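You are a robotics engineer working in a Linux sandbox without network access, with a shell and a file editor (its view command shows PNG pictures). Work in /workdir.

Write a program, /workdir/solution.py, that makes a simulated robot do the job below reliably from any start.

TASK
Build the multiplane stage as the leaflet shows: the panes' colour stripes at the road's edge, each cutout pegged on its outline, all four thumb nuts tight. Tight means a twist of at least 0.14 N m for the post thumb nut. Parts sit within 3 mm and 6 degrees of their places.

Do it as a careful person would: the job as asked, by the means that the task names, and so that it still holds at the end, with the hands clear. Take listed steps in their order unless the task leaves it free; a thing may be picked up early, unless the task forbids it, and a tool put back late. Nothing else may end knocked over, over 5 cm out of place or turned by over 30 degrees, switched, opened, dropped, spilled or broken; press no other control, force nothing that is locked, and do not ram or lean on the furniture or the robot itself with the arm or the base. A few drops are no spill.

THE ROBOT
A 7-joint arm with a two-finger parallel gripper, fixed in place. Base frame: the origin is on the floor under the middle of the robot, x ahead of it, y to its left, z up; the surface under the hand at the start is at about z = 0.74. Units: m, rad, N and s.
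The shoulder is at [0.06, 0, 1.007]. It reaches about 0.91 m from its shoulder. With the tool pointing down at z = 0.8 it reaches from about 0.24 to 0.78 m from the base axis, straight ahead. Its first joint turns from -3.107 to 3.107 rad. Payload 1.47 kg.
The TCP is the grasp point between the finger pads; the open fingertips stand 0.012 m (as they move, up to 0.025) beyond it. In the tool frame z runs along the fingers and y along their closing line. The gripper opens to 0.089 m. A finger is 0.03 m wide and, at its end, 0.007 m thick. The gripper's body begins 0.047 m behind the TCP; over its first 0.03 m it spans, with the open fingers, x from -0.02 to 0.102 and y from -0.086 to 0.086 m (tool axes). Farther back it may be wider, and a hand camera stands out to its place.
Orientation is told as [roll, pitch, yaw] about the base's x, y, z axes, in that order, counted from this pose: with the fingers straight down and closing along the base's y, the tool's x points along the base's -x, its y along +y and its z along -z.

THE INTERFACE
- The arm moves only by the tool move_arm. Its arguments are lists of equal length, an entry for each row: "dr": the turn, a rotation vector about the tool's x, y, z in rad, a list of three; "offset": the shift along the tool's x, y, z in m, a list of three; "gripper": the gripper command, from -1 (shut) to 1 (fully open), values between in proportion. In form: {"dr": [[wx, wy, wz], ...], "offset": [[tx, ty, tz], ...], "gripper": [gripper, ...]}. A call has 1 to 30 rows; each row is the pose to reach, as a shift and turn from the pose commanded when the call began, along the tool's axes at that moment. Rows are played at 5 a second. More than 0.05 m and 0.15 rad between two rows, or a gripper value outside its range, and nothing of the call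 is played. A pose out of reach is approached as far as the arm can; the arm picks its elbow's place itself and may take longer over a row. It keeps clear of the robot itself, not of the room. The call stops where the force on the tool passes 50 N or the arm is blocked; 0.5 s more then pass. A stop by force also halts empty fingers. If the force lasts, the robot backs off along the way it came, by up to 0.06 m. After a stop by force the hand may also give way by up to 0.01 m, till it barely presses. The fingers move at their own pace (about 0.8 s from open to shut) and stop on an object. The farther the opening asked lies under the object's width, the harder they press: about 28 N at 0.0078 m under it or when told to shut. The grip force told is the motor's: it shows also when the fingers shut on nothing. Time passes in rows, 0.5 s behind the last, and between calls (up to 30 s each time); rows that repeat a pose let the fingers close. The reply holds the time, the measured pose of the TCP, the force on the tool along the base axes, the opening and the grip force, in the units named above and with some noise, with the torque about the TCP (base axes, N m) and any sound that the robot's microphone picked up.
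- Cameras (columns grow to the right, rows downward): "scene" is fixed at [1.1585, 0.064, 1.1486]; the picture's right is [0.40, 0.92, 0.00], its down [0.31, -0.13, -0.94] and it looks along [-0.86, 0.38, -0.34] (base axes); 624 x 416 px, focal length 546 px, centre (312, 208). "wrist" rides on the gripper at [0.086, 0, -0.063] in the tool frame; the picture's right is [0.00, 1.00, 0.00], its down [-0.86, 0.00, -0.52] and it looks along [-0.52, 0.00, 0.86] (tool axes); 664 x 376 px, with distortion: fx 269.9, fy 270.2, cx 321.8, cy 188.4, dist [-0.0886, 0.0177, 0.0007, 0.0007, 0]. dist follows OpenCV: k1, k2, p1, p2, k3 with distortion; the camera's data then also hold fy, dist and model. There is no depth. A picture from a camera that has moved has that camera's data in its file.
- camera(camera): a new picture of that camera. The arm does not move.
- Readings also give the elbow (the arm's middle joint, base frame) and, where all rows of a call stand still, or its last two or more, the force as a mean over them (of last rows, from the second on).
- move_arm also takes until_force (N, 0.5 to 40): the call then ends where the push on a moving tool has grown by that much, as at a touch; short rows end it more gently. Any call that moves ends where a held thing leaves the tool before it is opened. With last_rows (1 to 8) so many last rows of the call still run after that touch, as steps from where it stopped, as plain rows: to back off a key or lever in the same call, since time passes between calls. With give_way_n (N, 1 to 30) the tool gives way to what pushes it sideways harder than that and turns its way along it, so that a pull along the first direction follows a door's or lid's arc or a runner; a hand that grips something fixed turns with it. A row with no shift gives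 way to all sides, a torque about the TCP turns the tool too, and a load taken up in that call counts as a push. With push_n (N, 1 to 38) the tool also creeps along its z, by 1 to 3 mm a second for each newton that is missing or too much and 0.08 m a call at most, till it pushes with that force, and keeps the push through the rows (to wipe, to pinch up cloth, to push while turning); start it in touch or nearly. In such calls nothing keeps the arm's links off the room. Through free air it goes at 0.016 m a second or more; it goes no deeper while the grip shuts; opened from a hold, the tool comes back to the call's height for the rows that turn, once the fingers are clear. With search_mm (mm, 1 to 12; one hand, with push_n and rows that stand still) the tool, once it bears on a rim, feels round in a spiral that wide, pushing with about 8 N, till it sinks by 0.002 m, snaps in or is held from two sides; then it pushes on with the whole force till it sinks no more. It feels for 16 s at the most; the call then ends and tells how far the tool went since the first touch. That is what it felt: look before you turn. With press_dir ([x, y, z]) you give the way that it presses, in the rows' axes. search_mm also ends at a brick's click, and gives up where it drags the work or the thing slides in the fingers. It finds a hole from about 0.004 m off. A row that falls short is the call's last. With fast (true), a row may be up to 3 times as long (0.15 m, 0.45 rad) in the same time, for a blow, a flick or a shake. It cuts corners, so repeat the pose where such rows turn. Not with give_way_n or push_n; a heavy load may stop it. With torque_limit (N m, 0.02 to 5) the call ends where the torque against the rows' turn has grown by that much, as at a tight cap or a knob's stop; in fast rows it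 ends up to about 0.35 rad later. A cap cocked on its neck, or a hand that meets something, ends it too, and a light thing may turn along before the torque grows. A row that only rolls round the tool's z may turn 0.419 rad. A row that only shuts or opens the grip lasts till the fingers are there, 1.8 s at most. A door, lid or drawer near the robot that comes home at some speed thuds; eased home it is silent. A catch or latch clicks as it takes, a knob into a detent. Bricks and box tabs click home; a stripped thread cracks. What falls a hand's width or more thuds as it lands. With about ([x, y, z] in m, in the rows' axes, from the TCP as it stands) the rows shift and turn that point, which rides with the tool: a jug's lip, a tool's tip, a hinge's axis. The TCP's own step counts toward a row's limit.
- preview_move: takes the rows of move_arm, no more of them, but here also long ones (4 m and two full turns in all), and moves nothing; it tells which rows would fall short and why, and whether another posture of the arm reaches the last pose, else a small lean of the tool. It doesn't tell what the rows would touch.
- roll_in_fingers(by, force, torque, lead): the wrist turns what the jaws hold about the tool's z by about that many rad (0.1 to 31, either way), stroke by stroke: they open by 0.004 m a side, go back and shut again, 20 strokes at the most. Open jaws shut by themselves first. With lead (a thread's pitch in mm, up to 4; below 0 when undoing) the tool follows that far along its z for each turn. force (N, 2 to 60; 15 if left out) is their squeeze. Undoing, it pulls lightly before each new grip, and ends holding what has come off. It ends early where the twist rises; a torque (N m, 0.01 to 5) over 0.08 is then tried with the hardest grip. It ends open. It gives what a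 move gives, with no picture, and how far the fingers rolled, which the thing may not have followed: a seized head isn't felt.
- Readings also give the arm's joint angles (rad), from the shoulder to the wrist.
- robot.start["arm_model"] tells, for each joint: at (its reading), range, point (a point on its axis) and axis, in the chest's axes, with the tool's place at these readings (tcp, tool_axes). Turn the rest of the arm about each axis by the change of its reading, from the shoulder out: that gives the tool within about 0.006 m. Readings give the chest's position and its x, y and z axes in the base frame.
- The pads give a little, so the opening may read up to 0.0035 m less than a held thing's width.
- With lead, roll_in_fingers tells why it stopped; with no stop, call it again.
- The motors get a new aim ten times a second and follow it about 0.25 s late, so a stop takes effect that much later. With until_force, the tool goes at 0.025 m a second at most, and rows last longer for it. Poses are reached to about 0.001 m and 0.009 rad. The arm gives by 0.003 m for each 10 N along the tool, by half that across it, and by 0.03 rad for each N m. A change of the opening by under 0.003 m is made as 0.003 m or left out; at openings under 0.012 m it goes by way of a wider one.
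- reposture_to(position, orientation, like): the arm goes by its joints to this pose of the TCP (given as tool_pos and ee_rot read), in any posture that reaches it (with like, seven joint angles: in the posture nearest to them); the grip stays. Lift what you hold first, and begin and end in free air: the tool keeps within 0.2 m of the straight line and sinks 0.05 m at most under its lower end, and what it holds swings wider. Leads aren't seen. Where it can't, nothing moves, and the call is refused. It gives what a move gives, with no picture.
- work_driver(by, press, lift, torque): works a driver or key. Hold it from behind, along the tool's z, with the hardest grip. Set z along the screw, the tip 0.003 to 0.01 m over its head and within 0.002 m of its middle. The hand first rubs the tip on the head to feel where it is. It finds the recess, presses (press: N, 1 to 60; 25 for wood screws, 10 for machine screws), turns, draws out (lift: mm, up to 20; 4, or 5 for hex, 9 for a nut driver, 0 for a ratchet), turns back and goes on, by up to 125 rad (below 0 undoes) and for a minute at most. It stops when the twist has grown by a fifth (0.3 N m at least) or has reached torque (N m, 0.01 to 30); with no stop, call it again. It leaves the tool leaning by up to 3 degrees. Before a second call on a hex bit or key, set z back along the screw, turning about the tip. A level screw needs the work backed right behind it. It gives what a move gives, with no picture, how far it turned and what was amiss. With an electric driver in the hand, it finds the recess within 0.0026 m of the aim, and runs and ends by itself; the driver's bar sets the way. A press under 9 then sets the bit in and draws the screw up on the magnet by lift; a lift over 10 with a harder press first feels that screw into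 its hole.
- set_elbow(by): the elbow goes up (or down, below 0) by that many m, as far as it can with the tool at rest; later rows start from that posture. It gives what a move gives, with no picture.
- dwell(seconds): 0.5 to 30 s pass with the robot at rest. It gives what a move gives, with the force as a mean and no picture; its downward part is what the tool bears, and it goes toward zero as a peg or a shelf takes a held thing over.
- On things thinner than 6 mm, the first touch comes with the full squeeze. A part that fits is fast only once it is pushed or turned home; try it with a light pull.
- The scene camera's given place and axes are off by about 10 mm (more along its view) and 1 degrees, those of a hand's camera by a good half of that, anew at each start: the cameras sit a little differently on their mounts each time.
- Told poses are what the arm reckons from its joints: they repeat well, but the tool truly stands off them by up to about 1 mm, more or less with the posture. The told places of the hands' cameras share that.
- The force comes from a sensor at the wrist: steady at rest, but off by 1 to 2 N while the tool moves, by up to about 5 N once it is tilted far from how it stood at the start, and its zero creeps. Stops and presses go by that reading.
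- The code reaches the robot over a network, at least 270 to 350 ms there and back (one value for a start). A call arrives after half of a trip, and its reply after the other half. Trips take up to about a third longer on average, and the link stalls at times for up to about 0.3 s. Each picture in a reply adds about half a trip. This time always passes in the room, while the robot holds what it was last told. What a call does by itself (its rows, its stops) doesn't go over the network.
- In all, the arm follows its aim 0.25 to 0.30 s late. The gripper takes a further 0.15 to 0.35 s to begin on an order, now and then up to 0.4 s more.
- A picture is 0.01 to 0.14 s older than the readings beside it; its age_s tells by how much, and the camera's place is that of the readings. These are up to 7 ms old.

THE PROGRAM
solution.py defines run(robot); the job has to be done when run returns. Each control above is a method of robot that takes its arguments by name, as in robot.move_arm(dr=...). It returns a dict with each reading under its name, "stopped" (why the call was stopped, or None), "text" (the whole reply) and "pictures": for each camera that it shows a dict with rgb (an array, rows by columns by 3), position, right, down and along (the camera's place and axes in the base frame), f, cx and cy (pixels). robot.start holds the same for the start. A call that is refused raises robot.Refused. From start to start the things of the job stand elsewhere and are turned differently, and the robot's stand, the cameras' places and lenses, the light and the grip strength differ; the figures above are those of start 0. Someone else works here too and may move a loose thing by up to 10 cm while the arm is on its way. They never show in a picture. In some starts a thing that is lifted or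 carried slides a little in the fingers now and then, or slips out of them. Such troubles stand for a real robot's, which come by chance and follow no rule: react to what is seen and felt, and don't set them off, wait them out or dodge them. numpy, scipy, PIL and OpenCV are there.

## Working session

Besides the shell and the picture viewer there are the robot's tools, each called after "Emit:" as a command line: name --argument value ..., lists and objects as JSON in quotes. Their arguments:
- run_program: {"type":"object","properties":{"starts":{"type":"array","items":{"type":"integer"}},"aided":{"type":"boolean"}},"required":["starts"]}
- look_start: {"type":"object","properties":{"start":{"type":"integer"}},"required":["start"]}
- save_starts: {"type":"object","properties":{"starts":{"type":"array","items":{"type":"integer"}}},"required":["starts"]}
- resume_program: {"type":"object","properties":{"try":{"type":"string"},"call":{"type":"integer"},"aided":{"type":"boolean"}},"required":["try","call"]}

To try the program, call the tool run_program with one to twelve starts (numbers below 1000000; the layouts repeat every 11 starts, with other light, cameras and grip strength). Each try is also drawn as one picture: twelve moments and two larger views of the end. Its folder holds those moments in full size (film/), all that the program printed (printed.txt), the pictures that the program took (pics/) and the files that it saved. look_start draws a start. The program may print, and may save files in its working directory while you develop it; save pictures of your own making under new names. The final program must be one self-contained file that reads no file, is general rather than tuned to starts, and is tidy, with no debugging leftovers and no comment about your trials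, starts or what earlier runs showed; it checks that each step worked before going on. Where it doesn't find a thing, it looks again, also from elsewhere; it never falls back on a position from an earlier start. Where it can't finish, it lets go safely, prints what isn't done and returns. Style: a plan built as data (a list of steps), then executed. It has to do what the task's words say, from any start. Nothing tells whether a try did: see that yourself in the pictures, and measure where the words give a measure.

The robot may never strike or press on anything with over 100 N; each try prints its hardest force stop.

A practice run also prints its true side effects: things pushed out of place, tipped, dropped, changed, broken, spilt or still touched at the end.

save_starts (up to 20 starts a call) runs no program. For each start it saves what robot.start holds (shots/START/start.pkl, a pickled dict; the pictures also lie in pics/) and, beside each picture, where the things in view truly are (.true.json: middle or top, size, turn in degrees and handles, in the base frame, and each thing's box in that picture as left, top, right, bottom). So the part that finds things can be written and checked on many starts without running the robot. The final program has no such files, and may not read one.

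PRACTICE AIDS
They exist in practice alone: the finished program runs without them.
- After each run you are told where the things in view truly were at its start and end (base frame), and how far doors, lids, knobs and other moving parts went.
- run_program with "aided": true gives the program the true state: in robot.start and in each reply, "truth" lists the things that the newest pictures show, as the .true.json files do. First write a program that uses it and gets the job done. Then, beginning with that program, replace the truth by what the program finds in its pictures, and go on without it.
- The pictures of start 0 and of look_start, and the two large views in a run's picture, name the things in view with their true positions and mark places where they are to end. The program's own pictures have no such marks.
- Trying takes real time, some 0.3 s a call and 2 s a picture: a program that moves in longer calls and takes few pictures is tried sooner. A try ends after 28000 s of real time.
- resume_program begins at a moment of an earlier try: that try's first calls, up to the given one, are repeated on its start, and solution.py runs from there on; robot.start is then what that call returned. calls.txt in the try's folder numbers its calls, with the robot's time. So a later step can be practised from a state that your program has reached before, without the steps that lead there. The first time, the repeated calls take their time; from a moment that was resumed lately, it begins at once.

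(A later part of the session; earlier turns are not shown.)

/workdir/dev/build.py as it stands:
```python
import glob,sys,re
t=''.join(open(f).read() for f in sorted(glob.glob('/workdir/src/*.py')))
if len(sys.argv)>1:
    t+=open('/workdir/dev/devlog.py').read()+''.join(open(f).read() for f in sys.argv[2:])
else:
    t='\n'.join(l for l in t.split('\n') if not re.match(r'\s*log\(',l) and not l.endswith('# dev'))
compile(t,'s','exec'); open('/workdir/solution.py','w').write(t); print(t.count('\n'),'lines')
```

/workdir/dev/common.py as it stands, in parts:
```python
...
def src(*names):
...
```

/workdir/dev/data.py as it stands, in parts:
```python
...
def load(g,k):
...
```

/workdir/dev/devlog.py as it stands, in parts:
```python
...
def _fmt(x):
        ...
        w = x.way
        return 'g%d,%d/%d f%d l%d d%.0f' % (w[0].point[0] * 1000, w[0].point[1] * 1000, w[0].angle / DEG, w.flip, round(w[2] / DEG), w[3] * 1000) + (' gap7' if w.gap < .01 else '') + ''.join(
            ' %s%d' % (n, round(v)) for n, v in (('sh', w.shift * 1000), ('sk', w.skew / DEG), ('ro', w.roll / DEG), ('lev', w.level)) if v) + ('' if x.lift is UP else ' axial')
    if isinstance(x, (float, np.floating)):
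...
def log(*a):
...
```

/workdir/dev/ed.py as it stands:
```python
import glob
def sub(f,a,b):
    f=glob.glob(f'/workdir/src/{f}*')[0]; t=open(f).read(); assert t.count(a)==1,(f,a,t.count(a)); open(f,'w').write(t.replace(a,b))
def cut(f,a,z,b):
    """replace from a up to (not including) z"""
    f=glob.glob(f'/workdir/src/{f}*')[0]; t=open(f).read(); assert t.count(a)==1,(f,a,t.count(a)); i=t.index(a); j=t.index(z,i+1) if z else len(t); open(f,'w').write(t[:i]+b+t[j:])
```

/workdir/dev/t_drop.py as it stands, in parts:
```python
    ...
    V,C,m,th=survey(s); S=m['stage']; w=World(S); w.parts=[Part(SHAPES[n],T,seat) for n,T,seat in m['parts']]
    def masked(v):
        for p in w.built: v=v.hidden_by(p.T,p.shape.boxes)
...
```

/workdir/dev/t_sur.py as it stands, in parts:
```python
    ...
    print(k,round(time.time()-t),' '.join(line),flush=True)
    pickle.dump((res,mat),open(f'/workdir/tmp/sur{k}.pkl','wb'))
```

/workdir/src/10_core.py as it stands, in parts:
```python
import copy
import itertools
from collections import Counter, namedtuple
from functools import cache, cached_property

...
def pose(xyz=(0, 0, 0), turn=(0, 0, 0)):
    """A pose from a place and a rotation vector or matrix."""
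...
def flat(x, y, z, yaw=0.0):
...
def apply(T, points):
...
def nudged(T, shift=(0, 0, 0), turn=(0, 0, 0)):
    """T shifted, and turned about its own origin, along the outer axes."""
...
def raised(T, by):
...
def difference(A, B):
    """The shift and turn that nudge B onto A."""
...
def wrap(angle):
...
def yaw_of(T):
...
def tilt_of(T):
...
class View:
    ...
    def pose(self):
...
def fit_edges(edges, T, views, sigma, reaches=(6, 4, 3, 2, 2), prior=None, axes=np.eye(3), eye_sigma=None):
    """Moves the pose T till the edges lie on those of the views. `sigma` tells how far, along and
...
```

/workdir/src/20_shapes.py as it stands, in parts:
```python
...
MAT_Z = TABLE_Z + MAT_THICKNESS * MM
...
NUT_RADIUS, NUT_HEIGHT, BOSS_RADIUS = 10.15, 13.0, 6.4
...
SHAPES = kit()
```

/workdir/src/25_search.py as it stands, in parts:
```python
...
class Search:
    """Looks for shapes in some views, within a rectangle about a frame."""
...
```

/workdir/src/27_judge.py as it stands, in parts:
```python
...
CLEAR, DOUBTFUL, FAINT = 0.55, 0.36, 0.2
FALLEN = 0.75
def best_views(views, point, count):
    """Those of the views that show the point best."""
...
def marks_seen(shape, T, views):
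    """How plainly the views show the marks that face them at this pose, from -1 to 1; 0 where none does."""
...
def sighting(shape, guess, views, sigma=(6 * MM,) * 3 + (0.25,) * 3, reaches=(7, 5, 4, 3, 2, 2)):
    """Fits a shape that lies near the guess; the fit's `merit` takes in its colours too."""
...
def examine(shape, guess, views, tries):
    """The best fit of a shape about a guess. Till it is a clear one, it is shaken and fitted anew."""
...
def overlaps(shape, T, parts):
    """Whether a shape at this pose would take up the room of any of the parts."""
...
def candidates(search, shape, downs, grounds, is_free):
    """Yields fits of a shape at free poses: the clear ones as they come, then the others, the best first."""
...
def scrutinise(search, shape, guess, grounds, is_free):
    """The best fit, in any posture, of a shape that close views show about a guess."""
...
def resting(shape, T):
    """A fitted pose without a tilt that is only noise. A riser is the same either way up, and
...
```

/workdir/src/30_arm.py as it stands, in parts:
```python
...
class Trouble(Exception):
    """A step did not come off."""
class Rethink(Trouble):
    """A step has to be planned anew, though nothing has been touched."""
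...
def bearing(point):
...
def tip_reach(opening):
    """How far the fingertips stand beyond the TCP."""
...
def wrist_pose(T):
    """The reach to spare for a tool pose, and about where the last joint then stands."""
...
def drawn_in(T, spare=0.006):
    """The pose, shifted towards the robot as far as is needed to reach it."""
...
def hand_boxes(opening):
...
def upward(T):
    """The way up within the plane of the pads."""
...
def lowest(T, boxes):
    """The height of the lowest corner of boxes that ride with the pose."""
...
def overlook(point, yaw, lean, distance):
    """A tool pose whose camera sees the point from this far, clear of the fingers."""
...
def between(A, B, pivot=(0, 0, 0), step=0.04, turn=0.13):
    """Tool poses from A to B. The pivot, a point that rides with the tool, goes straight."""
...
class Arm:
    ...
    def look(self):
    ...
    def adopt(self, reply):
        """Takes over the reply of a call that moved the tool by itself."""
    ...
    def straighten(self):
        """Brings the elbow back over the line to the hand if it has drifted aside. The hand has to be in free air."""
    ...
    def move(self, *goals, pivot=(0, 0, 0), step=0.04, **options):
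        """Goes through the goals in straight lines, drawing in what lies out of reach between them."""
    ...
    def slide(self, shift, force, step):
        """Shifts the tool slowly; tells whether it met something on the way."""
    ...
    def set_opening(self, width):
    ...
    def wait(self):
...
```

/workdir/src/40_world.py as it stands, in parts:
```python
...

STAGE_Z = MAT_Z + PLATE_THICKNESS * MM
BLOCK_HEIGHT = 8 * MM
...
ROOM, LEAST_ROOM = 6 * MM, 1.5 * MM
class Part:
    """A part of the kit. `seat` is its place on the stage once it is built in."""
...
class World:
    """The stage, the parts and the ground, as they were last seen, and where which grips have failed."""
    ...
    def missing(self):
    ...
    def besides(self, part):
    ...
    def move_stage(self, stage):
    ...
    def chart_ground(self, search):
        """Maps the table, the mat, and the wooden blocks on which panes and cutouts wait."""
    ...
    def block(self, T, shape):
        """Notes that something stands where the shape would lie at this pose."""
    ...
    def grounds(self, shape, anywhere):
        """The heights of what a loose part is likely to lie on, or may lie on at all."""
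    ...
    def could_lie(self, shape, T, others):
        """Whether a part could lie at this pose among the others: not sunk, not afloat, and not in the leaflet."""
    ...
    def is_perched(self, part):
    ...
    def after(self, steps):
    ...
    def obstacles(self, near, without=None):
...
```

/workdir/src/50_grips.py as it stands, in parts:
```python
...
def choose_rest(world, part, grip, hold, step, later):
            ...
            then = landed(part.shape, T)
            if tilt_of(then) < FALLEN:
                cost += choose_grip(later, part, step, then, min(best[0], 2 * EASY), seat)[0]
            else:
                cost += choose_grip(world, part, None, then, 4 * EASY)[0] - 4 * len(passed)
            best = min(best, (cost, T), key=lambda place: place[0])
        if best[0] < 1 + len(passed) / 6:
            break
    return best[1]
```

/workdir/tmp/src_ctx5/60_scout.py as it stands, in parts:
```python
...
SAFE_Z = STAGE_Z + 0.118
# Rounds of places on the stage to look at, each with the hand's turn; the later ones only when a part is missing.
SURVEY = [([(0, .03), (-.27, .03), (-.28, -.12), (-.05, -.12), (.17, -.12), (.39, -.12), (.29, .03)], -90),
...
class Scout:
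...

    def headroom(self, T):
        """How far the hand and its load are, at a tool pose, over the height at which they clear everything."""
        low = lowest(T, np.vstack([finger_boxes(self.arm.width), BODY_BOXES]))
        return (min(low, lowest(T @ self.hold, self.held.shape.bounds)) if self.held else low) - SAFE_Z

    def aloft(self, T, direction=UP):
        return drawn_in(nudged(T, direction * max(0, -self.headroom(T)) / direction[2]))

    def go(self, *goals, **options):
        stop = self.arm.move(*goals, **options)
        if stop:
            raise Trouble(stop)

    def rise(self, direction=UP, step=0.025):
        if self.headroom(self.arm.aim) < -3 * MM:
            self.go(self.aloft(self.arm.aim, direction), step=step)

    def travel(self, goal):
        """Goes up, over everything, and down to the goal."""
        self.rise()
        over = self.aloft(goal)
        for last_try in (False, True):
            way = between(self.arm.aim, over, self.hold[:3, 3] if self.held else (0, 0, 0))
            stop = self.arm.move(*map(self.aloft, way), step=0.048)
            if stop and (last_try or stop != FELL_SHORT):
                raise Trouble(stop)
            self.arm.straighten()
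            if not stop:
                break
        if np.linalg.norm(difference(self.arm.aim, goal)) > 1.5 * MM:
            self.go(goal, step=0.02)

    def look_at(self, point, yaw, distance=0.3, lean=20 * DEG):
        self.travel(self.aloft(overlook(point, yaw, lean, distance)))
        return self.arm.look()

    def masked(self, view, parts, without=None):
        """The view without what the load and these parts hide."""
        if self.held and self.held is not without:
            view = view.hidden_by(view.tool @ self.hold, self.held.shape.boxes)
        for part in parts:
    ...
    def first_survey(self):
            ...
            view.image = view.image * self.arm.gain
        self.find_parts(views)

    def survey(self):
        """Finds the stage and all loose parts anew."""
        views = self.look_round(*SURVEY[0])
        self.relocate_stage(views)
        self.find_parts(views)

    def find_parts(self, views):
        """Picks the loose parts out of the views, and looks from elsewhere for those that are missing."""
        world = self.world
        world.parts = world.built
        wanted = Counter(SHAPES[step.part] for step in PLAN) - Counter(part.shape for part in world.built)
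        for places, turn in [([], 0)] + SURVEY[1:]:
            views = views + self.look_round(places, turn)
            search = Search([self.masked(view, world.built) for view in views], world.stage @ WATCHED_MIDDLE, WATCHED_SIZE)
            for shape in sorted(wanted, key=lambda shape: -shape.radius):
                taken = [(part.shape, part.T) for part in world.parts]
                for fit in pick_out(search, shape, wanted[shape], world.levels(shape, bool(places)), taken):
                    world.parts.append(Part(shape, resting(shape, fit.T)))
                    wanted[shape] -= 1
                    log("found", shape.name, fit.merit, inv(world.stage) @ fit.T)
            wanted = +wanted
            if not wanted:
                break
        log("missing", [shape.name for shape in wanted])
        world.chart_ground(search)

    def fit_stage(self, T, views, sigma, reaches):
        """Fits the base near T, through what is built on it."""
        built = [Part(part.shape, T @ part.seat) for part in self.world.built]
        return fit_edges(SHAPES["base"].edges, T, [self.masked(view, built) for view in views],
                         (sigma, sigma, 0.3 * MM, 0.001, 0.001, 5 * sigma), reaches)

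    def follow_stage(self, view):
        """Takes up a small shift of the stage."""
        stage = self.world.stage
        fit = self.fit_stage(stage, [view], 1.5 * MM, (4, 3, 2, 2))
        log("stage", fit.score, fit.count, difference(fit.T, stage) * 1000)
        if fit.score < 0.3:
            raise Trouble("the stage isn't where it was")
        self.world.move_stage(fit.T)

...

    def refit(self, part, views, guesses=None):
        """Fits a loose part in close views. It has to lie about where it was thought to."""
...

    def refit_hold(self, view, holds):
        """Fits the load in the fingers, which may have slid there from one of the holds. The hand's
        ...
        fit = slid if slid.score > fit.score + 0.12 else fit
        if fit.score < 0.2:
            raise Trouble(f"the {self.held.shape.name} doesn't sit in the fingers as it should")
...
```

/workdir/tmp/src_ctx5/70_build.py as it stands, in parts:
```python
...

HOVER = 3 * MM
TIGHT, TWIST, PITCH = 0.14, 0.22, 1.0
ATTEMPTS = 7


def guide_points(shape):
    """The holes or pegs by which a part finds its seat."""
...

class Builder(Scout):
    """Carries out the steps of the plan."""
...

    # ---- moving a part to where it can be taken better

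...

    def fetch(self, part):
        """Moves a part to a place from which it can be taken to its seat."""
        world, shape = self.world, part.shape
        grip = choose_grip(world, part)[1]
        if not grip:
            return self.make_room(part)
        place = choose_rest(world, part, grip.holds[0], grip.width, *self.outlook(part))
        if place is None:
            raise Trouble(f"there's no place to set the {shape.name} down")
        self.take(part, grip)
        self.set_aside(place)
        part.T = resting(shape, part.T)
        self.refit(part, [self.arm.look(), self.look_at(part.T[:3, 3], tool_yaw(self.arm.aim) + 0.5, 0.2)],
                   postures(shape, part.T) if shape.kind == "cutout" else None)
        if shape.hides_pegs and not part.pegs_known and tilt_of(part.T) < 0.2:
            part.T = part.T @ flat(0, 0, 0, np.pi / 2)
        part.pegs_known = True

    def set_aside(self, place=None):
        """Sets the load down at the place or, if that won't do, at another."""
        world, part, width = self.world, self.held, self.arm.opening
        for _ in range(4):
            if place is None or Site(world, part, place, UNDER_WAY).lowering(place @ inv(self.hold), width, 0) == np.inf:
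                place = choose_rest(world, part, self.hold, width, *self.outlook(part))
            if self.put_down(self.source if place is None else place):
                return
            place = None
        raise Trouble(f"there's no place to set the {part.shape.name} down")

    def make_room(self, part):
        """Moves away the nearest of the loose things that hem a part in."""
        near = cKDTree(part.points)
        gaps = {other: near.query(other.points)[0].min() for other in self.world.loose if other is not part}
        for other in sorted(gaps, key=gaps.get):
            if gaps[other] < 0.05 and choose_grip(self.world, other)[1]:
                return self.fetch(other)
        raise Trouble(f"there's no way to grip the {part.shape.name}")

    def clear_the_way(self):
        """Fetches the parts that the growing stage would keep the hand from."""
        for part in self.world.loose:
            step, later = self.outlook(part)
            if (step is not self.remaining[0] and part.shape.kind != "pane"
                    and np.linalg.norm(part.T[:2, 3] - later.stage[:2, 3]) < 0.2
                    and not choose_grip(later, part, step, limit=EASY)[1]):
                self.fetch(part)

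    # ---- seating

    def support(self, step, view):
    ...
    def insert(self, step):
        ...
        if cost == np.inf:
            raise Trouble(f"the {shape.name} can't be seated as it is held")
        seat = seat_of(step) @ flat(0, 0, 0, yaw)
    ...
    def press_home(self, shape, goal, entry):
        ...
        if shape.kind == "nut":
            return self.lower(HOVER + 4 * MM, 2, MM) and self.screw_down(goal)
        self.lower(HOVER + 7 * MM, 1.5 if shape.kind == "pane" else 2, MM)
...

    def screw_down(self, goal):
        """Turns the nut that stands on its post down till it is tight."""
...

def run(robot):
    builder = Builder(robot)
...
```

```bash
cd /workdir/dev; cat > e3.py <<'E'
from ed import *
cut('50','            if tilt_of(then) < FALLEN:','    return best[1]','''            if tilt_of(then) < FALLEN:
                cost, patience = cost + choose_grip(later, part, step, then, min(best[0], 2 * EASY), seat)[0], 6
            else:
                cost, patience = cost + choose_grip(world, part, None, then, 4 * EASY)[0], 0.25
            best = min(best, (cost, T), key=lambda place: place[0])
            if best[0] < 1 + len(passed) / patience:
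                break
''')
cut('60','STAGE_Z = MAT_Z','# Rounds of','')
cut('60','    def headroom(','    def masked(','''    def headroom(self, T):
        """How far the hand and its load are, at a tool pose, over the height at which they clear everything."""
        low = lowest(T, hand_boxes(self.arm.width))
        return (min(low, lowest(T @ self.hold, self.held.shape.bounds)) if self.held else low) - self.world.clear_height

    def aloft(self, T, direction=UP):
        return drawn_in(nudged(T, direction * max(0, -self.headroom(T)) / max(direction[2], 0.4)))

    def check_load(self, stop=None):
        """Notes it when the load has left the fingers."""
        if self.held and stop:
            self.arm.wait()
        if self.held and self.arm.opening < 3 * MM:
            part, self.held = self.held, None
            self.lose(part, "slipped out of the fingers")

    def lose(self, part, how):
        self.world.parts.remove(part)
        raise Trouble(f"the {part.shape.name} {how}")

    def go(self, *goals, **options):
        stop = self.arm.move(*goals, **options)
        self.check_load(stop)
        if stop:
            raise (Rethink if stop == FELL_SHORT else Trouble)(stop)

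    def rise(self, direction=UP, step=0.025):
        if self.headroom(self.arm.aim) < -3 * MM:
            self.go(self.aloft(self.arm.aim, direction), step=step)

    def travel(self, goal):
        """Goes up, over everything, and down to the goal."""
        self.rise()
        over = self.aloft(goal)
        for last_try in (False, True):
            try:
                self.go(*map(self.aloft, between(self.arm.aim, over, self.hold[:3, 3] if self.held else (0, 0, 0))), step=0.048)
                break
            except Rethink:
                if last_try:
                    raise
            finally:
                self.arm.straighten()
        if np.linalg.norm(difference(self.arm.aim, goal)) > 1.5 * MM:
            self.go(goal, step=0.02)

    def look_from(self, T):
        """A view from this tool pose, or from as near to it as the arm gets."""
        with suppress(Rethink):
            self.travel(T)
        return self.arm.look()

    def look_at(self, point, yaw, distance=0.3, lean=20 * DEG):
        return self.look_from(self.aloft(overlook(point, yaw, lean, distance)))

    def look_closely(self, shape, T, yaw):
        """A slanting view of a shape that may lie at T, from as near as the things about it allow."""
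        point, boxes = shape.middle(T), hand_boxes(self.arm.width) + [[-0.015], [0.015]]
        things = np.vstack([self.world.obstacles(point), apply(raised(T, 0.01), shape.body)])
        for distance in np.arange(0.14 + shape.radius, 0.4, 0.02):
            tool = overlook(point, yaw, -15 * DEG, distance)
            if self.headroom(tool) > 0 or not self.world.intrusion(tool, boxes) and all(
                    gap_to(raised(tool, by), boxes, things) == ROOM for by in (0, 0.03, 0.06)):
                return self.look_from(tool)
        return self.look_at(point, yaw)

''')
sub('10','from functools','from contextlib import suppress\nfrom functools')
sub('60','self.find_parts(views)\n\n    def survey','self.find_parts(views, tidy=True)\n\n    def survey')
cut('60','    def survey(self):','    def fit_stage(','''    def survey(self):
        """Finds the stage again, sees which loose parts still lie where they did, and finds the others."""
        views = self.look_round(*SURVEY[0])
        self.relocate_stage(views)
        for part in self.world.loose:
            near = [self.masked(view, self.world.parts, part) for view in best_views(views, part.T[:3, 3], 3)]
            fit = sighting(part.shape, part.T, near, (2 * MM, 2 * MM, MM, 0.03, 0.03, 0.04), (4, 3, 2, 2))
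            if fit.merit > DOUBTFUL or fit.score > CLEAR:
                part.T = resting(part.shape, fit.T)
            elif fit.count > 10:
                log("gone", part.shape.name, fit.merit, fit.score)
                self.world.parts.remove(part)
        self.find_parts(views, tidy=False)

    def find_parts(self, views, tidy):
        """Picks the missing parts out of the views, and looks from elsewhere for those that aren't in them."""
        world = self.world
        for places, turn in [([], 0)] + SURVEY[1:]:
            views = views + self.look_round(places, turn)
            search = Search([self.masked(view, world.built) for view in views], world.stage @ WATCHED_MIDDLE, WATCHED_SIZE)
            world.chart_ground(search)
            for shape in sorted(world.missing, key=lambda shape: -shape.radius):
                self.hunt(search, shape, tidy and not places)
            if not world.missing:
                break
        log("missing", [shape.name for shape in world.missing])
        world.chart_ground(search)

    def hunt(self, search, shape, tidy):
        """Adds the missing parts of a shape to the world. On a tidy table they lie face up, and a
        clear fit is enough; otherwise each likely place is looked at closely."""
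        world, tried = self.world, []
        for fit in candidates(search, shape, shape.face_up if tidy else shape.downs, world.grounds(shape, not tidy),
                              lambda T: world.could_lie(shape, T, world.parts) and not overlaps(shape, T, [part for part, _ in tried])):
            log("found", shape.name, fit.merit, inv(world.stage) @ fit.T)
            seen = fit if tidy and fit.merit > CLEAR - 0.08 else self.inspect(shape, fit.T)
            if seen and (seen is fit or seen.merit > CLEAR):
                world.parts.append(Part(shape, resting(shape, seen.T)))
            else:
                tried.append((Part(shape, fit.T), seen))
            if not world.missing[shape] or len(tried) == 3:
                break
        for seen in sorted((seen for _, seen in tried if seen), key=lambda seen: -seen.merit):
            if world.missing[shape] and not overlaps(shape, seen.T, world.parts):
                world.parts.append(Part(shape, resting(shape, seen.T)))

    def inspect(self, shape, guess, without=None):
        """Looks from three sides at a part that may lie any way up about the guess; returns its fit, or None."""
        world, middle, others = self.world, shape.middle(guess), self.world.besides(without)
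        yaws = sorted(bearing(middle) - np.array([60, 180, 300]) * DEG, reverse=wrist_pose(self.arm.aim)[1] < 0)
        views = [self.masked(self.look_closely(shape, guess, yaw), others) for yaw in yaws]
        search = Search(views, flat(*middle), [2 * shape.radius + 0.13] * 2)
        fit = scrutinise(search, shape, guess, world.grounds(shape, True), lambda T: world.could_lie(shape, T, others))
        log("INSPECT", shape.name, *([fit.merit, fit.score, marks_seen(shape, fit.T, views), inv(world.stage) @ fit.T] if fit else []))
        return fit if fit and fit.merit > DOUBTFUL else None

''')
cut('60','    def refit(self','    def refit_hold','''    def refit(self, part, views):
        """Fits a loose part in close views. It has to lie about where it was thought to, in the newest too."""
        shape, views = part.shape, [self.masked(view, self.world.parts, part) for view in views]
        fit = sighting(shape, part.T, views, (3 * MM, 3 * MM, 1.5 * MM, 0.04, 0.04, 0.05))
        if fit.count < 10:
            return
        if fit.merit < CLEAR:
            log("refit first", fit.merit, fit.score)
            loose = examine(shape, part.T, views, 12)
            fit = loose if loose.merit > fit.merit + 0.15 else fit
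        newest = fit_edges(shape.edges, fit.T, views[-1:], (0.5 * MM,) * 3 + (0.005,) * 3, (2, 2))
        log("refit", shape.name, fit.merit, fit.score, newest.score, difference(fit.T, part.T) * 1000, "tilt", tilt_of(fit.T) / DEG)
        if fit.merit < DOUBTFUL and fit.score < 0.45 or newest.count > 10 and newest.score < 0.28:
            self.lose(part, "isn't where it was")
        part.T = resting(shape, fit.T)

''')
cut('60','        if fit.score < 0.2:',None,'''        self.hold = inv(view.tool) @ fit.T if fit.score > 0.2 else holds[0]
''')

cut('70','HOVER = 3','def guide_points','''HOVER = 3 * MM
TIGHT, TWIST, PITCH, LEAST_TURN, SWEEP = 0.14, 0.22, 1.0, 27.0, 0.031
ATTEMPTS, FETCHES = 10, 7


''')
cut('70','class Builder(','    # ---- moving a part','''def is_in_seat(shape, T, seat):
    """Whether a part at T sits in a seat; a nut may still be on its way down the thread."""
    error, folds = difference(T, seat), 0 if shape.hides_pegs else shape.folds
    if shape.kind == "nut":
        return np.hypot(*error[:2]) < 2.7 * MM and -2 * MM < error[2] < 9 * MM and tilt_of(T) < 0.2
    return np.linalg.norm(error[:3]) < 2.7 * MM and tilt_of(T) < 4 * DEG and abs(wrap(folds * (yaw_of(T) - yaw_of(seat)))) <= folds * 5 * DEG


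def twist_reached(stop):
    """The twist at which the rolling of a nut ended, from the reason given."""
    figure = re.search(r"about ([\\d.]+) N m", stop)
    return float(figure[1]) if figure else TWIST * ("rose to the torque" in stop)


class Builder(Scout):
    """Carries out the steps of the plan."""

    def __init__(self, robot):
        super().__init__(robot)
        self.remaining, self.grip, self.turned = list(PLAN), None, 0.0

    # ---- taking and letting go

    def reach_for(self, part, grip):
        """Brings the open fingers round a part, looking at it twice on the way in; returns the grip as it then is."""
        arm, name, views = self.arm, part.shape.name, []
        arm.width = min(FULL_OPENING, grip.opening)
        self.travel(self.aloft(nudged(grip.tool, STANDOFF * grip.way_in + 0.05 * grip.lift), grip.lift))
        for standoff in (STANDOFF, 0.025):
            views.append(arm.look())
            self.refit(part, views)
            grip = grip_for(grip.way, part.T)
            if Site(self.world, part, part.T, UNDER_WAY).taking(grip) == np.inf:
                raise Rethink(f"the {name} lies otherwise than it seemed")
            self.go(nudged(grip.tool, standoff * grip.way_in), step=0.025)
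        if arm.slide(grip.tool[:3, 3] - arm.aim[:3, 3], 4, 4 * MM):
            short = (arm.T[:3, 3] - grip.tool[:3, 3]) @ grip.way_in
            log("approach stopped", short * 1000)
            self.go(nudged(arm.aim, (MM if short < 1.5 * MM else STANDOFF) * grip.way_in), step=0.02)
            if short >= 1.5 * MM:
                self.lose(part, "has something in the way of the fingers")
        return grip

    def take(self, part, grip):
        """Picks a part up and sees how it sits in the fingers."""
        arm = self.arm
        log("TAKE", part.shape.name, inv(self.world.stage) @ part.T, grip)
        self.world.failures.append((part.T[:3, 3], grip.way))
        grip = self.reach_for(part, grip)
        miss = inv(arm.T) @ grip.tool
        arm.set_opening(0)
        log("gripped", arm.opening, grip.width, difference(miss, np.eye(4)) * 1000)
        if not -4.5 * MM < arm.opening - grip.width < 3 * MM:
            arm.set_opening(min(FULL_OPENING, max(grip.opening, arm.opening + 4 * MM)))
            self.go(nudged(arm.aim, STANDOFF * grip.way_in), step=0.02)
            self.lose(part, "was not gripped as meant")
        holds = [nudged(miss @ hold, (0, -miss[1, 3], 0)) for hold in grip.holds]
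        self.held, self.hold, self.grip = part, holds[0], grip
        self.go(raised(arm.aim, 6 * MM), step=3 * MM)
        self.rise(grip.lift)
        self.refit_hold(arm.look(), holds)

    def let_go(self):
        """Opens the fingers a little and draws them away upwards."""
        arm, part = self.arm, self.held
        part.T = arm.T @ self.hold
        arm.set_opening(min(FULL_OPENING, arm.opening + MM + RELEASE_GAP))
        self.held = None
        self.go(nudged(arm.aim, 0.02 * upward(arm.aim)), step=5 * MM)
        self.rise()

    def lower(self, by, force, step):
        """Lowers the load till it bears on something; tells whether it does."""
        arm = self.arm
        bottom = arm.aim[2, 3] - by
        while arm.aim[2, 3] > bottom + 0.5 * MM:
            before = arm.T[2, 3]
            stopped = arm.slide((0, 0, bottom - arm.aim[2, 3]), force, step)
            log("lower", stopped, (arm.T[2, 3] - bottom) * 1000, np.array(arm.reading["ft_force"]), arm.reading["ft_torque"])
            self.check_load(stopped and "left the tool" in arm.reading["text"])
            if not stopped or before - arm.T[2, 3] < 0.5 * MM:
                return stopped
        return False

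    def put_down(self, T, insist=False):
        """Sets the load down at a pose on the table; tells whether it did. Unless it insists, it
        gives up a place where the load meets something too soon."""
        arm = self.arm
        log("PUT DOWN", inv(self.world.stage) @ T)
        self.travel(raised(T, 0.035) @ inv(self.hold))
        self.refit_hold(arm.look(), [self.hold])
        self.go(raised(T, 0.03) @ inv(self.hold), step=0.01)
        self.lower(0.022, 3, 5 * MM) or self.lower(0.013, 2, 1.5 * MM)
        height = (arm.T @ self.hold)[2, 3] - T[2, 3]
        log("put down at", height * 1000)
        if height > 7 * MM and not insist:
            return False
        self.go(raised(arm.aim, 0.5 * MM))
        self.let_go()
        return True

''')
cut('70','    def fetch(self','    def make_room(','''    def fetch(self, part):
        """Moves a part to a place from which it can be taken to its seat, or turns it nearer to face up."""
        grip = choose_grip(self.world, part)[1]
        if not grip:
            return self.make_room(part)
        place = choose_rest(self.world, part, grip, grip.holds[0], *self.outlook(part))
        if place is None:
            self.world.failures.append((part.T[:3, 3], grip.way))
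            raise Rethink(f"there's no place to set the {part.shape.name} down")
        self.take(part, grip)
        self.set_aside(place)

    def set_aside(self, place=None):
        """Sets the load down at the place or, if that won't do, at another, and sees how it has come to lie."""
        world, part = self.world, self.held
        for last_try in (False, False, False, True):
            if place is None or Site(world, part, place, UNDER_WAY).lowering(place @ inv(self.hold), self.grip.width, 0) == np.inf:
                place = choose_rest(world, part, self.grip, self.hold, *self.outlook(part))
            place = part.T if place is None else place
            with suppress(Rethink):
                self.put_down(place, insist=last_try)
            if not self.held:
                return self.review(part)
            world.block(place, part.shape)
            place = None
        raise Trouble(f"there's no place to set the {part.shape.name} down")

    def review(self, part):
        """Sees how a part that was just let go has come to lie. A disc that was let go tipped and
        stands level has its pegs across the axis that it was tipped about."""
        shape, released = part.shape, resting(part.shape, part.T)
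        fit = self.inspect(shape, landed(shape, released), part)
        if not fit:
            self.lose(part, "isn't where it was set down")
        part.T = resting(shape, fit.T)
        if shape.hides_pegs:
            stands_level = tilt_of(part.T) < 0.2 and abs(tilt_of(released) - DISC_TIP) < 0.1
            if stands_level:
                part.T = flat(*part.T[:3, 3], yaw_of(released) + np.pi / 2)
            part.pegs_known = stands_level or 0.2 < tilt_of(part.T) < FALLEN

''')
cut('70','    def clear_the_way(','    # ---- seating','''    def clear_the_way(self):
        """Fetches the parts for later steps that lie on others, or that the growing stage would keep the hand from."""
        world = self.world
        for part in world.loose:
            step, later = self.outlook(part)
            if step is not self.remaining[0] and part.shape.kind != "pane":
                hemmed_in = np.linalg.norm(part.T[:2, 3] - world.stage[:2, 3]) < 0.2 and not choose_grip(later, part, step, limit=EASY)[1]
                if (hemmed_in or world.is_perched(part)) and choose_grip(world, part)[1]:
                    self.fetch(part)

''')
sub('70','''            return self.lower(HOVER + 4 * MM, 2, MM) and self.screw_down(goal)''','''            return self.lower(HOVER + 4 * MM, 2, MM)''')
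sub('70','''            raise Trouble(f"the {shape.name} can't be seated as it is held")''','''            raise Rethink(f"the {shape.name} can't be seated as it is held")''')
cut('70','    def screw_down(','def run(','''    def screw_down(self, nut, tool, seat):
        """Turns a nut that stands on its post down till it is tight, beginning at this tool pose.
        The fingers sweep all round, so their tips stay over whatever stands near the post."""
        arm = self.arm
        around = self.world.obstacles(seat[:3, 3], nut)
        distance = np.linalg.norm(around[:, :2] - seat[:2, 3], axis=1)
        floor = around[(distance > 8 * MM) & (distance < SWEEP), 2].max() + 1.8 * MM + SWEEP * np.sin(tilt_of(tool))
        travel = min(nut.T[2, 3] - seat[2, 3], tool[2, 3] - tip_reach(2 * NUT_RADIUS * MM) - floor)
        log("SCREW", (nut.T[2, 3] - seat[2, 3]) * 1000, travel * 1000, tilt_of(tool) / DEG)
        sunk, per_radian = min(travel, 0), PITCH * MM / (2 * np.pi)
        for _ in range(6):
            if arm.width:
                goal = raised(tool, -sunk) @ flat(0, 0, 0, yaw_of(inv(tool) @ arm.T))
                self.go(raised(goal, 3 * MM), goal, step=0.01)
            lead = PITCH * float(np.clip((travel - sunk) / (13 * per_radian), 0.05, 1))
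            reply = arm.adopt(arm.robot.roll_in_fingers(by=13, force=15, torque=TWIST, lead=lead))
            arm.width, self.turned = arm.opening, self.turned + reply["fingers rolled"]
            sunk = min(travel, sunk + reply["fingers rolled"] * per_radian)
            log("roll", difference(arm.T, tool)[:3] * 1000, tilt_of(inv(tool) @ arm.T) / DEG, arm.opening, reply["fingers rolled"], reply["stopped"])
            if arm.opening < 2 * NUT_RADIUS * MM + 3 * MM:
                self.lose(nut, "has left its post")
            if twist_reached(reply["stopped"] or "") >= 1.2 * TIGHT:
                break
        else:
            self.lose(nut, "doesn't get tight")
        if self.turned < LEAST_TURN:
            self.lose(nut, "sticks on its thread")

    def check_seat(self, part, seat):
        """Draws the hand away, and counts the part as built in if it is seen in its seat."""
        world, shape = self.world, part.shape
        self.rise()
        view = self.masked(self.arm.look(), [other for other in world.built if other.seat[2, 3] >= seat[2, 3] - MM])
        fit = sighting(shape, world.stage @ seat, [view], (1.5 * MM, 1.5 * MM, 0.7 * MM, 0.01, 0.01, 0.04), (5, 4, 3, 2, 2))
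        log("seated?", shape.name, fit.merit, fit.score, difference(inv(world.stage) @ fit.T, seat) * 1000)
        if fit.merit < DOUBTFUL and fit.score < CLEAR or not is_in_seat(shape, fit.T, world.stage @ seat):
            self.lose(part, "isn't seen in its seat")
        self.build_in(part, fit.T, seat)

    def build_in(self, part, T, seat):
        seen = inv(self.world.stage) @ T
        part.seat = flat(*seen[:2, 3], seat[2, 3], yaw_of(seen))
        self.world.move_stage(self.world.stage)

    def finish(self, part, step):
        """Ends a step whose part was found in its seat: a nut there is never lifted, only tightened."""
        world = self.world
        log("FINISH", step)
        if part.shape.kind != "nut":
            return self.build_in(part, part.T, seat_of(step))
        grip = choose_grip(world, part, step)[1]
        if not grip:
            raise Trouble("the thumb nut on its post can't be reached")
        self.arm.width = grip.width + 0.012
        self.travel(raised(grip.tool, 0.03))
        self.follow_stage(self.arm.look())
        seat = world.stage @ seat_of(step)
        self.screw_down(part, nudged(grip.tool, (seat[:3, 3] - part.T[:3, 3]) * (1, 1, 0)), seat)
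        self.check_seat(part, seat_of(step))

    def bring(self, part, grip, step):
        """Takes a part to its seat and leaves it there; a nut is tightened."""
        arm = self.arm
        self.take(part, grip)
        seat = self.insert(step)
        if part.shape.kind == "nut":
            part.T, self.turned = arm.T @ self.hold, 0.0
            self.go(raised(arm.aim, 0.7 * MM))
            self.held = None
            self.screw_down(part, arm.aim, self.world.stage @ seat)
        else:
            self.let_go()
        self.check_seat(part, seat)

    # ---- steps

    def install(self, step):
        """Brings a part to its seat, by way of better places and postures if need be."""
        world = self.world
        for fetched in range(FETCHES):
            parts = [part for part in world.loose if part.shape.name == step.part]
            if not parts:
                raise Trouble(f"no {step.part} was found")
            for part in parts:
                if is_in_seat(part.shape, part.T, world.stage @ seat_of(step)):
                    return self.finish(part, step)
            parts = [part for part in parts if world.is_perched(part)] or parts
            (cost, grip), part = min(((choose_grip(world, part, step, limit=12), part) for part in parts), key=lambda choice: choice[0][0])
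            log("STEP", step, cost)
            if grip and part.pegs_known and (cost < EASY or fetched or not choose_grip(world, part, limit=cost - 4)[1]):
                return self.bring(part, grip, step)
            self.fetch(part)
        raise Trouble(f"the {step.part} can't be taken to its seat")

    def carry_out(self, step):
        """Does a step. After any trouble it frees the hand, takes stock and tries again."""
        trouble, self.turned = None, 0.0
        for _ in range(ATTEMPTS):
            try:
                if self.held:
                    self.set_aside()
                if trouble and not isinstance(trouble, Rethink):
                    self.rise()
                    self.arm.width = FULL_OPENING
                    self.survey()
                if trouble or len(self.remaining) == len(PLAN):
                    self.clear_the_way()
                self.install(step)
                return self.remaining.pop(0)
            except Trouble as new:
                trouble = new
                log("TROUBLE", new)
        raise trouble

    def withdraw(self):
        """Sets down what is still held and takes the hand clear."""
        try:
            if self.held:
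                self.put_down(self.held.T, insist=True)
            self.rise()
            self.arm.width = FULL_OPENING
            self.go(drawn_in(raised(self.arm.aim, 0.06)))
        except Trouble as trouble:
            print(f"The hand could not be taken clear: {trouble}.")


''')
sub('10','import itertools\n','import itertools\nimport re\n')
E
python e3.py; sed -i "s/+ ('' if x.lift is UP else ' axial')/+ ('' if x.lift is UP else ' axial') + (' vin' if x.way_in @ x.tool[:3, 2] > -0.999 else '')/; s/w\[0\].angle \/ DEG, w.flip/w[0].angle \/ DEG if hasattr(w[0], 'angle') else 999 if w[0].axis[2] else np.arctan2(w[0].axis[1], w[0].axis[0]) \/ DEG + 1000, w.flip/" devlog.py; python build.py dev
cat > t_plan.py <<'E'
from data import *
import time
g=src(); exec(open('devlog.py').read(),g); globals().update(g); desc=g['_fmt']
for k in map(int,sys.argv[1:]):
    d=load(g,k); res,mat=pickle.load(open(f'/workdir/tmp/sur{k}.pkl','rb')); V=[v for v in d['V'] if v.tag=='survey']
    for v in V: v.image*=np.float32(334/mat.sum())
    w=World(d['S']); w.parts=[Part(SHAPES[n],T) for n,Ts in res.items() for T in Ts]
    se=Search(V,d['S']@flat(.04,-.07,0),(1.15,.6)); w.chart_ground(se)
    t0=time.time(); out=[p.shape.name+' PERCHED' for p in w.parts if w.is_perched(p)]+[p.shape.name+' CANT' for p in w.parts if not w.could_lie(p.shape,p.T,w.besides(p))]
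    def xy(T): return None if T is None else '(%d,%d)'%tuple(apply(inv(w.stage),T[:3,3])[:2]*1000)
    def fetch(p,step,later):
        t=time.time(); c,gr=choose_grip(w,p)
        if gr is None: out.append(step.part+' IMPOSSIBLE '+xy(p.T)); return
        T=choose_rest(w,p,gr,gr.holds[0],step,later); out.append('%s %s F %.1f %s -> %s [%.0fs]'%(step.part[:3],xy(p.T),c,desc(gr),xy(T),time.time()-t))
        if T is not None: p.T=T
    for p in w.loose:
        i=[s.part for s in PLAN].index(p.shape.name)
        if i and np.linalg.norm(p.T[:2,3]-w.stage[:2,3])<0.2:
            later=w.after(PLAN[:i])
            if not choose_grip(later,p,PLAN[i],limit=EASY)[1]: fetch(p,PLAN[i],later)
    out.append('|')
    for step in PLAN:
        ps=[p for p in w.loose if p.shape.name==step.part]
        (c,gr),p=min(((choose_grip(w,p,step,limit=12),p) for p in ps),key=lambda x:x[0][0])
        if c>EASY and (gr is None or choose_grip(w,p,limit=c-4)[1]):
            fetch(p,step,w); c,gr=choose_grip(w,p,step)
        if c>4.5: out.append('%s: %.1f %s'%(step.part[:3],c,gr and desc(gr)))
        p.seat=seat_of(step); w.move_stage(w.stage)
    print('L',k%11,'%.0fs'%(time.time()-t0),'; '.join(out),flush=True)
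E
export OMP_NUM_THREADS=1 OPENBLAS_NUM_THREADS=1; (python t_plan.py 22 23 24 25 26 27 >/tmp/a1 2>&1 & python t_plan.py 28 29 30 31 32 >/tmp/a2 2>&1; wait); cat /tmp/a1 /tmp/a2
```

```text
2136 lines
L 0 23s thu (114,-4) F 0.8 g0,0/105 f1 l0 d10 -> (-164,-80) [2s]; thu (-116,38) F 0.1 g0,0/90 f0 l0 d10 -> (-65,-161) [3s]; thu (-115,-70) F 0.9 g0,0/119 f1 l0 d7 -> (165,-167) [4s]; thu (122,58) F 0.0 g0,0/105 f1 l0 d10 -> (-230,-80) [3s]; |; low: 5.7 g0,48/0 f1 l20 d13
L 1 41s thu (120,59) F 2.4 g0,0/45 f0 l20 d7 -> (-146,-116) [3s]; thu (116,-38) F 0.0 g0,0/105 f1 l0 d10 -> (30,-161) [4s]; thu (-120,26) F 0.1 g0,0/105 f1 l0 d10 -> (189,-89) [4s]; |; tal (429,-196) F 2.5 g0,0/0 f1 l10 d16 sk15 -> (-116,18) [1s]; med (429,-24) F 5.7 g0,-48/0 f0 l30 d16 sk-15 -> (99,-131) [3s]
L 2 68s purple pane CANT; thu (122,-52) F 0.0 g0,0/105 f1 l0 d10 -> (165,-59) [4s]; thu (125,0) F 0.9 g0,0/165 f1 l10 d10 -> (-197,-53) [4s]; thu (-171,8) F 2.3 g0,0/90 f1 l10 d7 sh-8 -> (-164,72) [5s]; |; tal: 8.7 g0,-48/0 f0 l30 d13 gap7; blu (293,24) F 3.8 g97,0/0 f1 l30 d12 -> (-12,0) [0s]; low (412,-173) F 6.4 g0,48/0 f1 l47 d16 -> (99,-131) [33s]
L 3 44s clo (86,-99) F 2.1 g0,-3/0 f1 l10 d6 -> (-131,-74) [5s]; thu (116,-38) F 0.0 g0,0/105 f1 l0 d10 -> (33,-158) [3s]; thu (-116,-38) F 3.0 g0,0/135 f1 l20 d7 -> (99,-155) [4s]; thu (117,38) F 2.3 g0,0/29 f0 l10 d7 -> (-65,-158) [4s]; thu (-116,38) F 0.1 g0,0/90 f0 l0 d10 -> (165,-68) [4s]; |; sun: 5.4 g0,0/150 f1 l10 d4; low: 5.5 g0,36/0 f1 l30 d13
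L 4 36s clo (48,-100) F 5.3 g0,-3/0 f0 l30 d12 lev1 -> (157,-92) [6s]; thu (117,38) F 0.1 g0,0/90 f1 l0 d10 -> (114,-146) [3s]; thu (-116,-38) F 0.1 g0,0/75 f0 l0 d10 -> (30,-161) [4s]; thu (117,-38) F 0.1 g0,0/105 f1 l0 d10 -> (-68,-161) [5s]; thu (-123,64) F 0.1 g0,0/75 f0 l0 d10 -> (126,72) [5s]; |
L 5 52s thu (121,-20) F 0.0 g0,0/105 f1 l0 d10 -> (-65,-161) [2s]; thu (-110,-26) F 0.4 g0,0/75 f0 l0 d10 -> (-164,-80) [2s]; thu (116,38) F 0.0 g0,0/90 f1 l0 d10 -> (33,-158) [2s]; thu (-116,38) F 0.1 g0,0/90 f0 l0 d10 -> (99,-149) [2s]; |; low (453,-124) F 11.1 g0,0/0 f1 l40 d16 sk45 ro-10 -> (198,-101) [32s]
L 6 59s thu (114,12) F 0.2 g0,0/75 f1 l0 d10 -> (-173,-89) [4s]; thu (116,-38) F 0.0 g0,0/105 f1 l0 d10 -> (30,-161) [5s]; thu (-115,74) F 0.1 g0,0/105 f1 l0 d10 -> (210,-44) [5s]; |; blu (351,18) F 5.3 g97,0/0 f1 l20 d12 sk-20 -> (-12,0) [0s]; low (384,-147) F 6.5 g0,12/0 f1 l30 d16 sk30 -> (135,-134) [30s]
L 7 50s thu (116,38) F 0.1 g0,0/90 f1 l0 d10 -> (-134,-95) [2s]; thu (117,-38) F 0.0 g0,0/105 f1 l0 d10 -> (-65,-164) [3s]; thu (-116,87) F 0.1 g0,0/90 f1 l0 d10 -> (30,-161) [4s]; thu (-116,-38) F 0.1 g0,0/75 f0 l0 d10 -> (-47,-116) [5s]; |; tal (451,-159) F 6.6 g0,0/0 f0 l30 d13 sk-45 -> (18,-83) [1s]; sun (-121,-247) F 2.8 g0,0/1150 f0 l0 d3 -> (190,-58) [11s]; ram: 5.6 g0,-11/0 f0 l20 d4
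L 8 26s thu (117,-38) F 0.0 g0,0/105 f1 l0 d10 -> (-170,-59) [2s]; thu (-116,-38) F 0.1 g0,0/75 f0 l0 d10 -> (-143,-20) [2s]; thu (116,38) F 0.0 g0,0/105 f1 l0 d10 -> (30,-161) [4s]; thu (-116,38) F 0.1 g0,0/90 f0 l0 d10 -> (-143,45) [2s]; |; tal (455,-138) F 4.5 g0,12/0 f1 l30 d16 sk-15 -> (189,-122) [1s]
L 9 45s clo (57,-101) F 2.4 g0,-3/0 f0 l20 d6 -> (-51,-178) [8s]; thu (117,-38) F 0.0 g0,0/105 f1 l0 d10 -> (30,-161) [3s]; thu (117,20) F 0.6 g0,0/90 f1 l0 d10 -> (138,-71) [4s]; thu (-111,-68) F 0.6 g0,0/105 f0 l0 d10 -> (-47,-116) [5s]; thu (-119,-3) F 0.1 g0,0/90 f1 l0 d10 -> (60,-92) [4s]; |; tal (386,-102) F 6.4 g0,48/0 f1 l30 d16 sk30 -> (180,-146) [1s]; sun: 5.4 g0,0/150 f1 l10 d4; low: 5.2 g0,48/0 f1 l20 d13; ram: 6.6 g0,-11/0 f0 l20 d4
L 10 60s purple pane CANT; thu (112,6) F 1.2 g0,0/105 f1 l-10 d10 -> (-164,-47) [2s]; thu (-112,79) F 0.1 g0,0/75 f1 l0 d10 -> (-164,72) [3s]; thu (-116,-38) F 0.1 g0,0/75 f0 l0 d10 -> (-65,-167) [3s]; thu (117,-38) F 0.0 g0,0/105 f1 l0 d10 -> (33,-158) [4s]; |; sun: 4.9 g0,0/165 f1 l30 d6; low (392,-120) F 8.6 g0,0/0 f0 l40 d13 sk-45 -> (198,-80) [32s]
```

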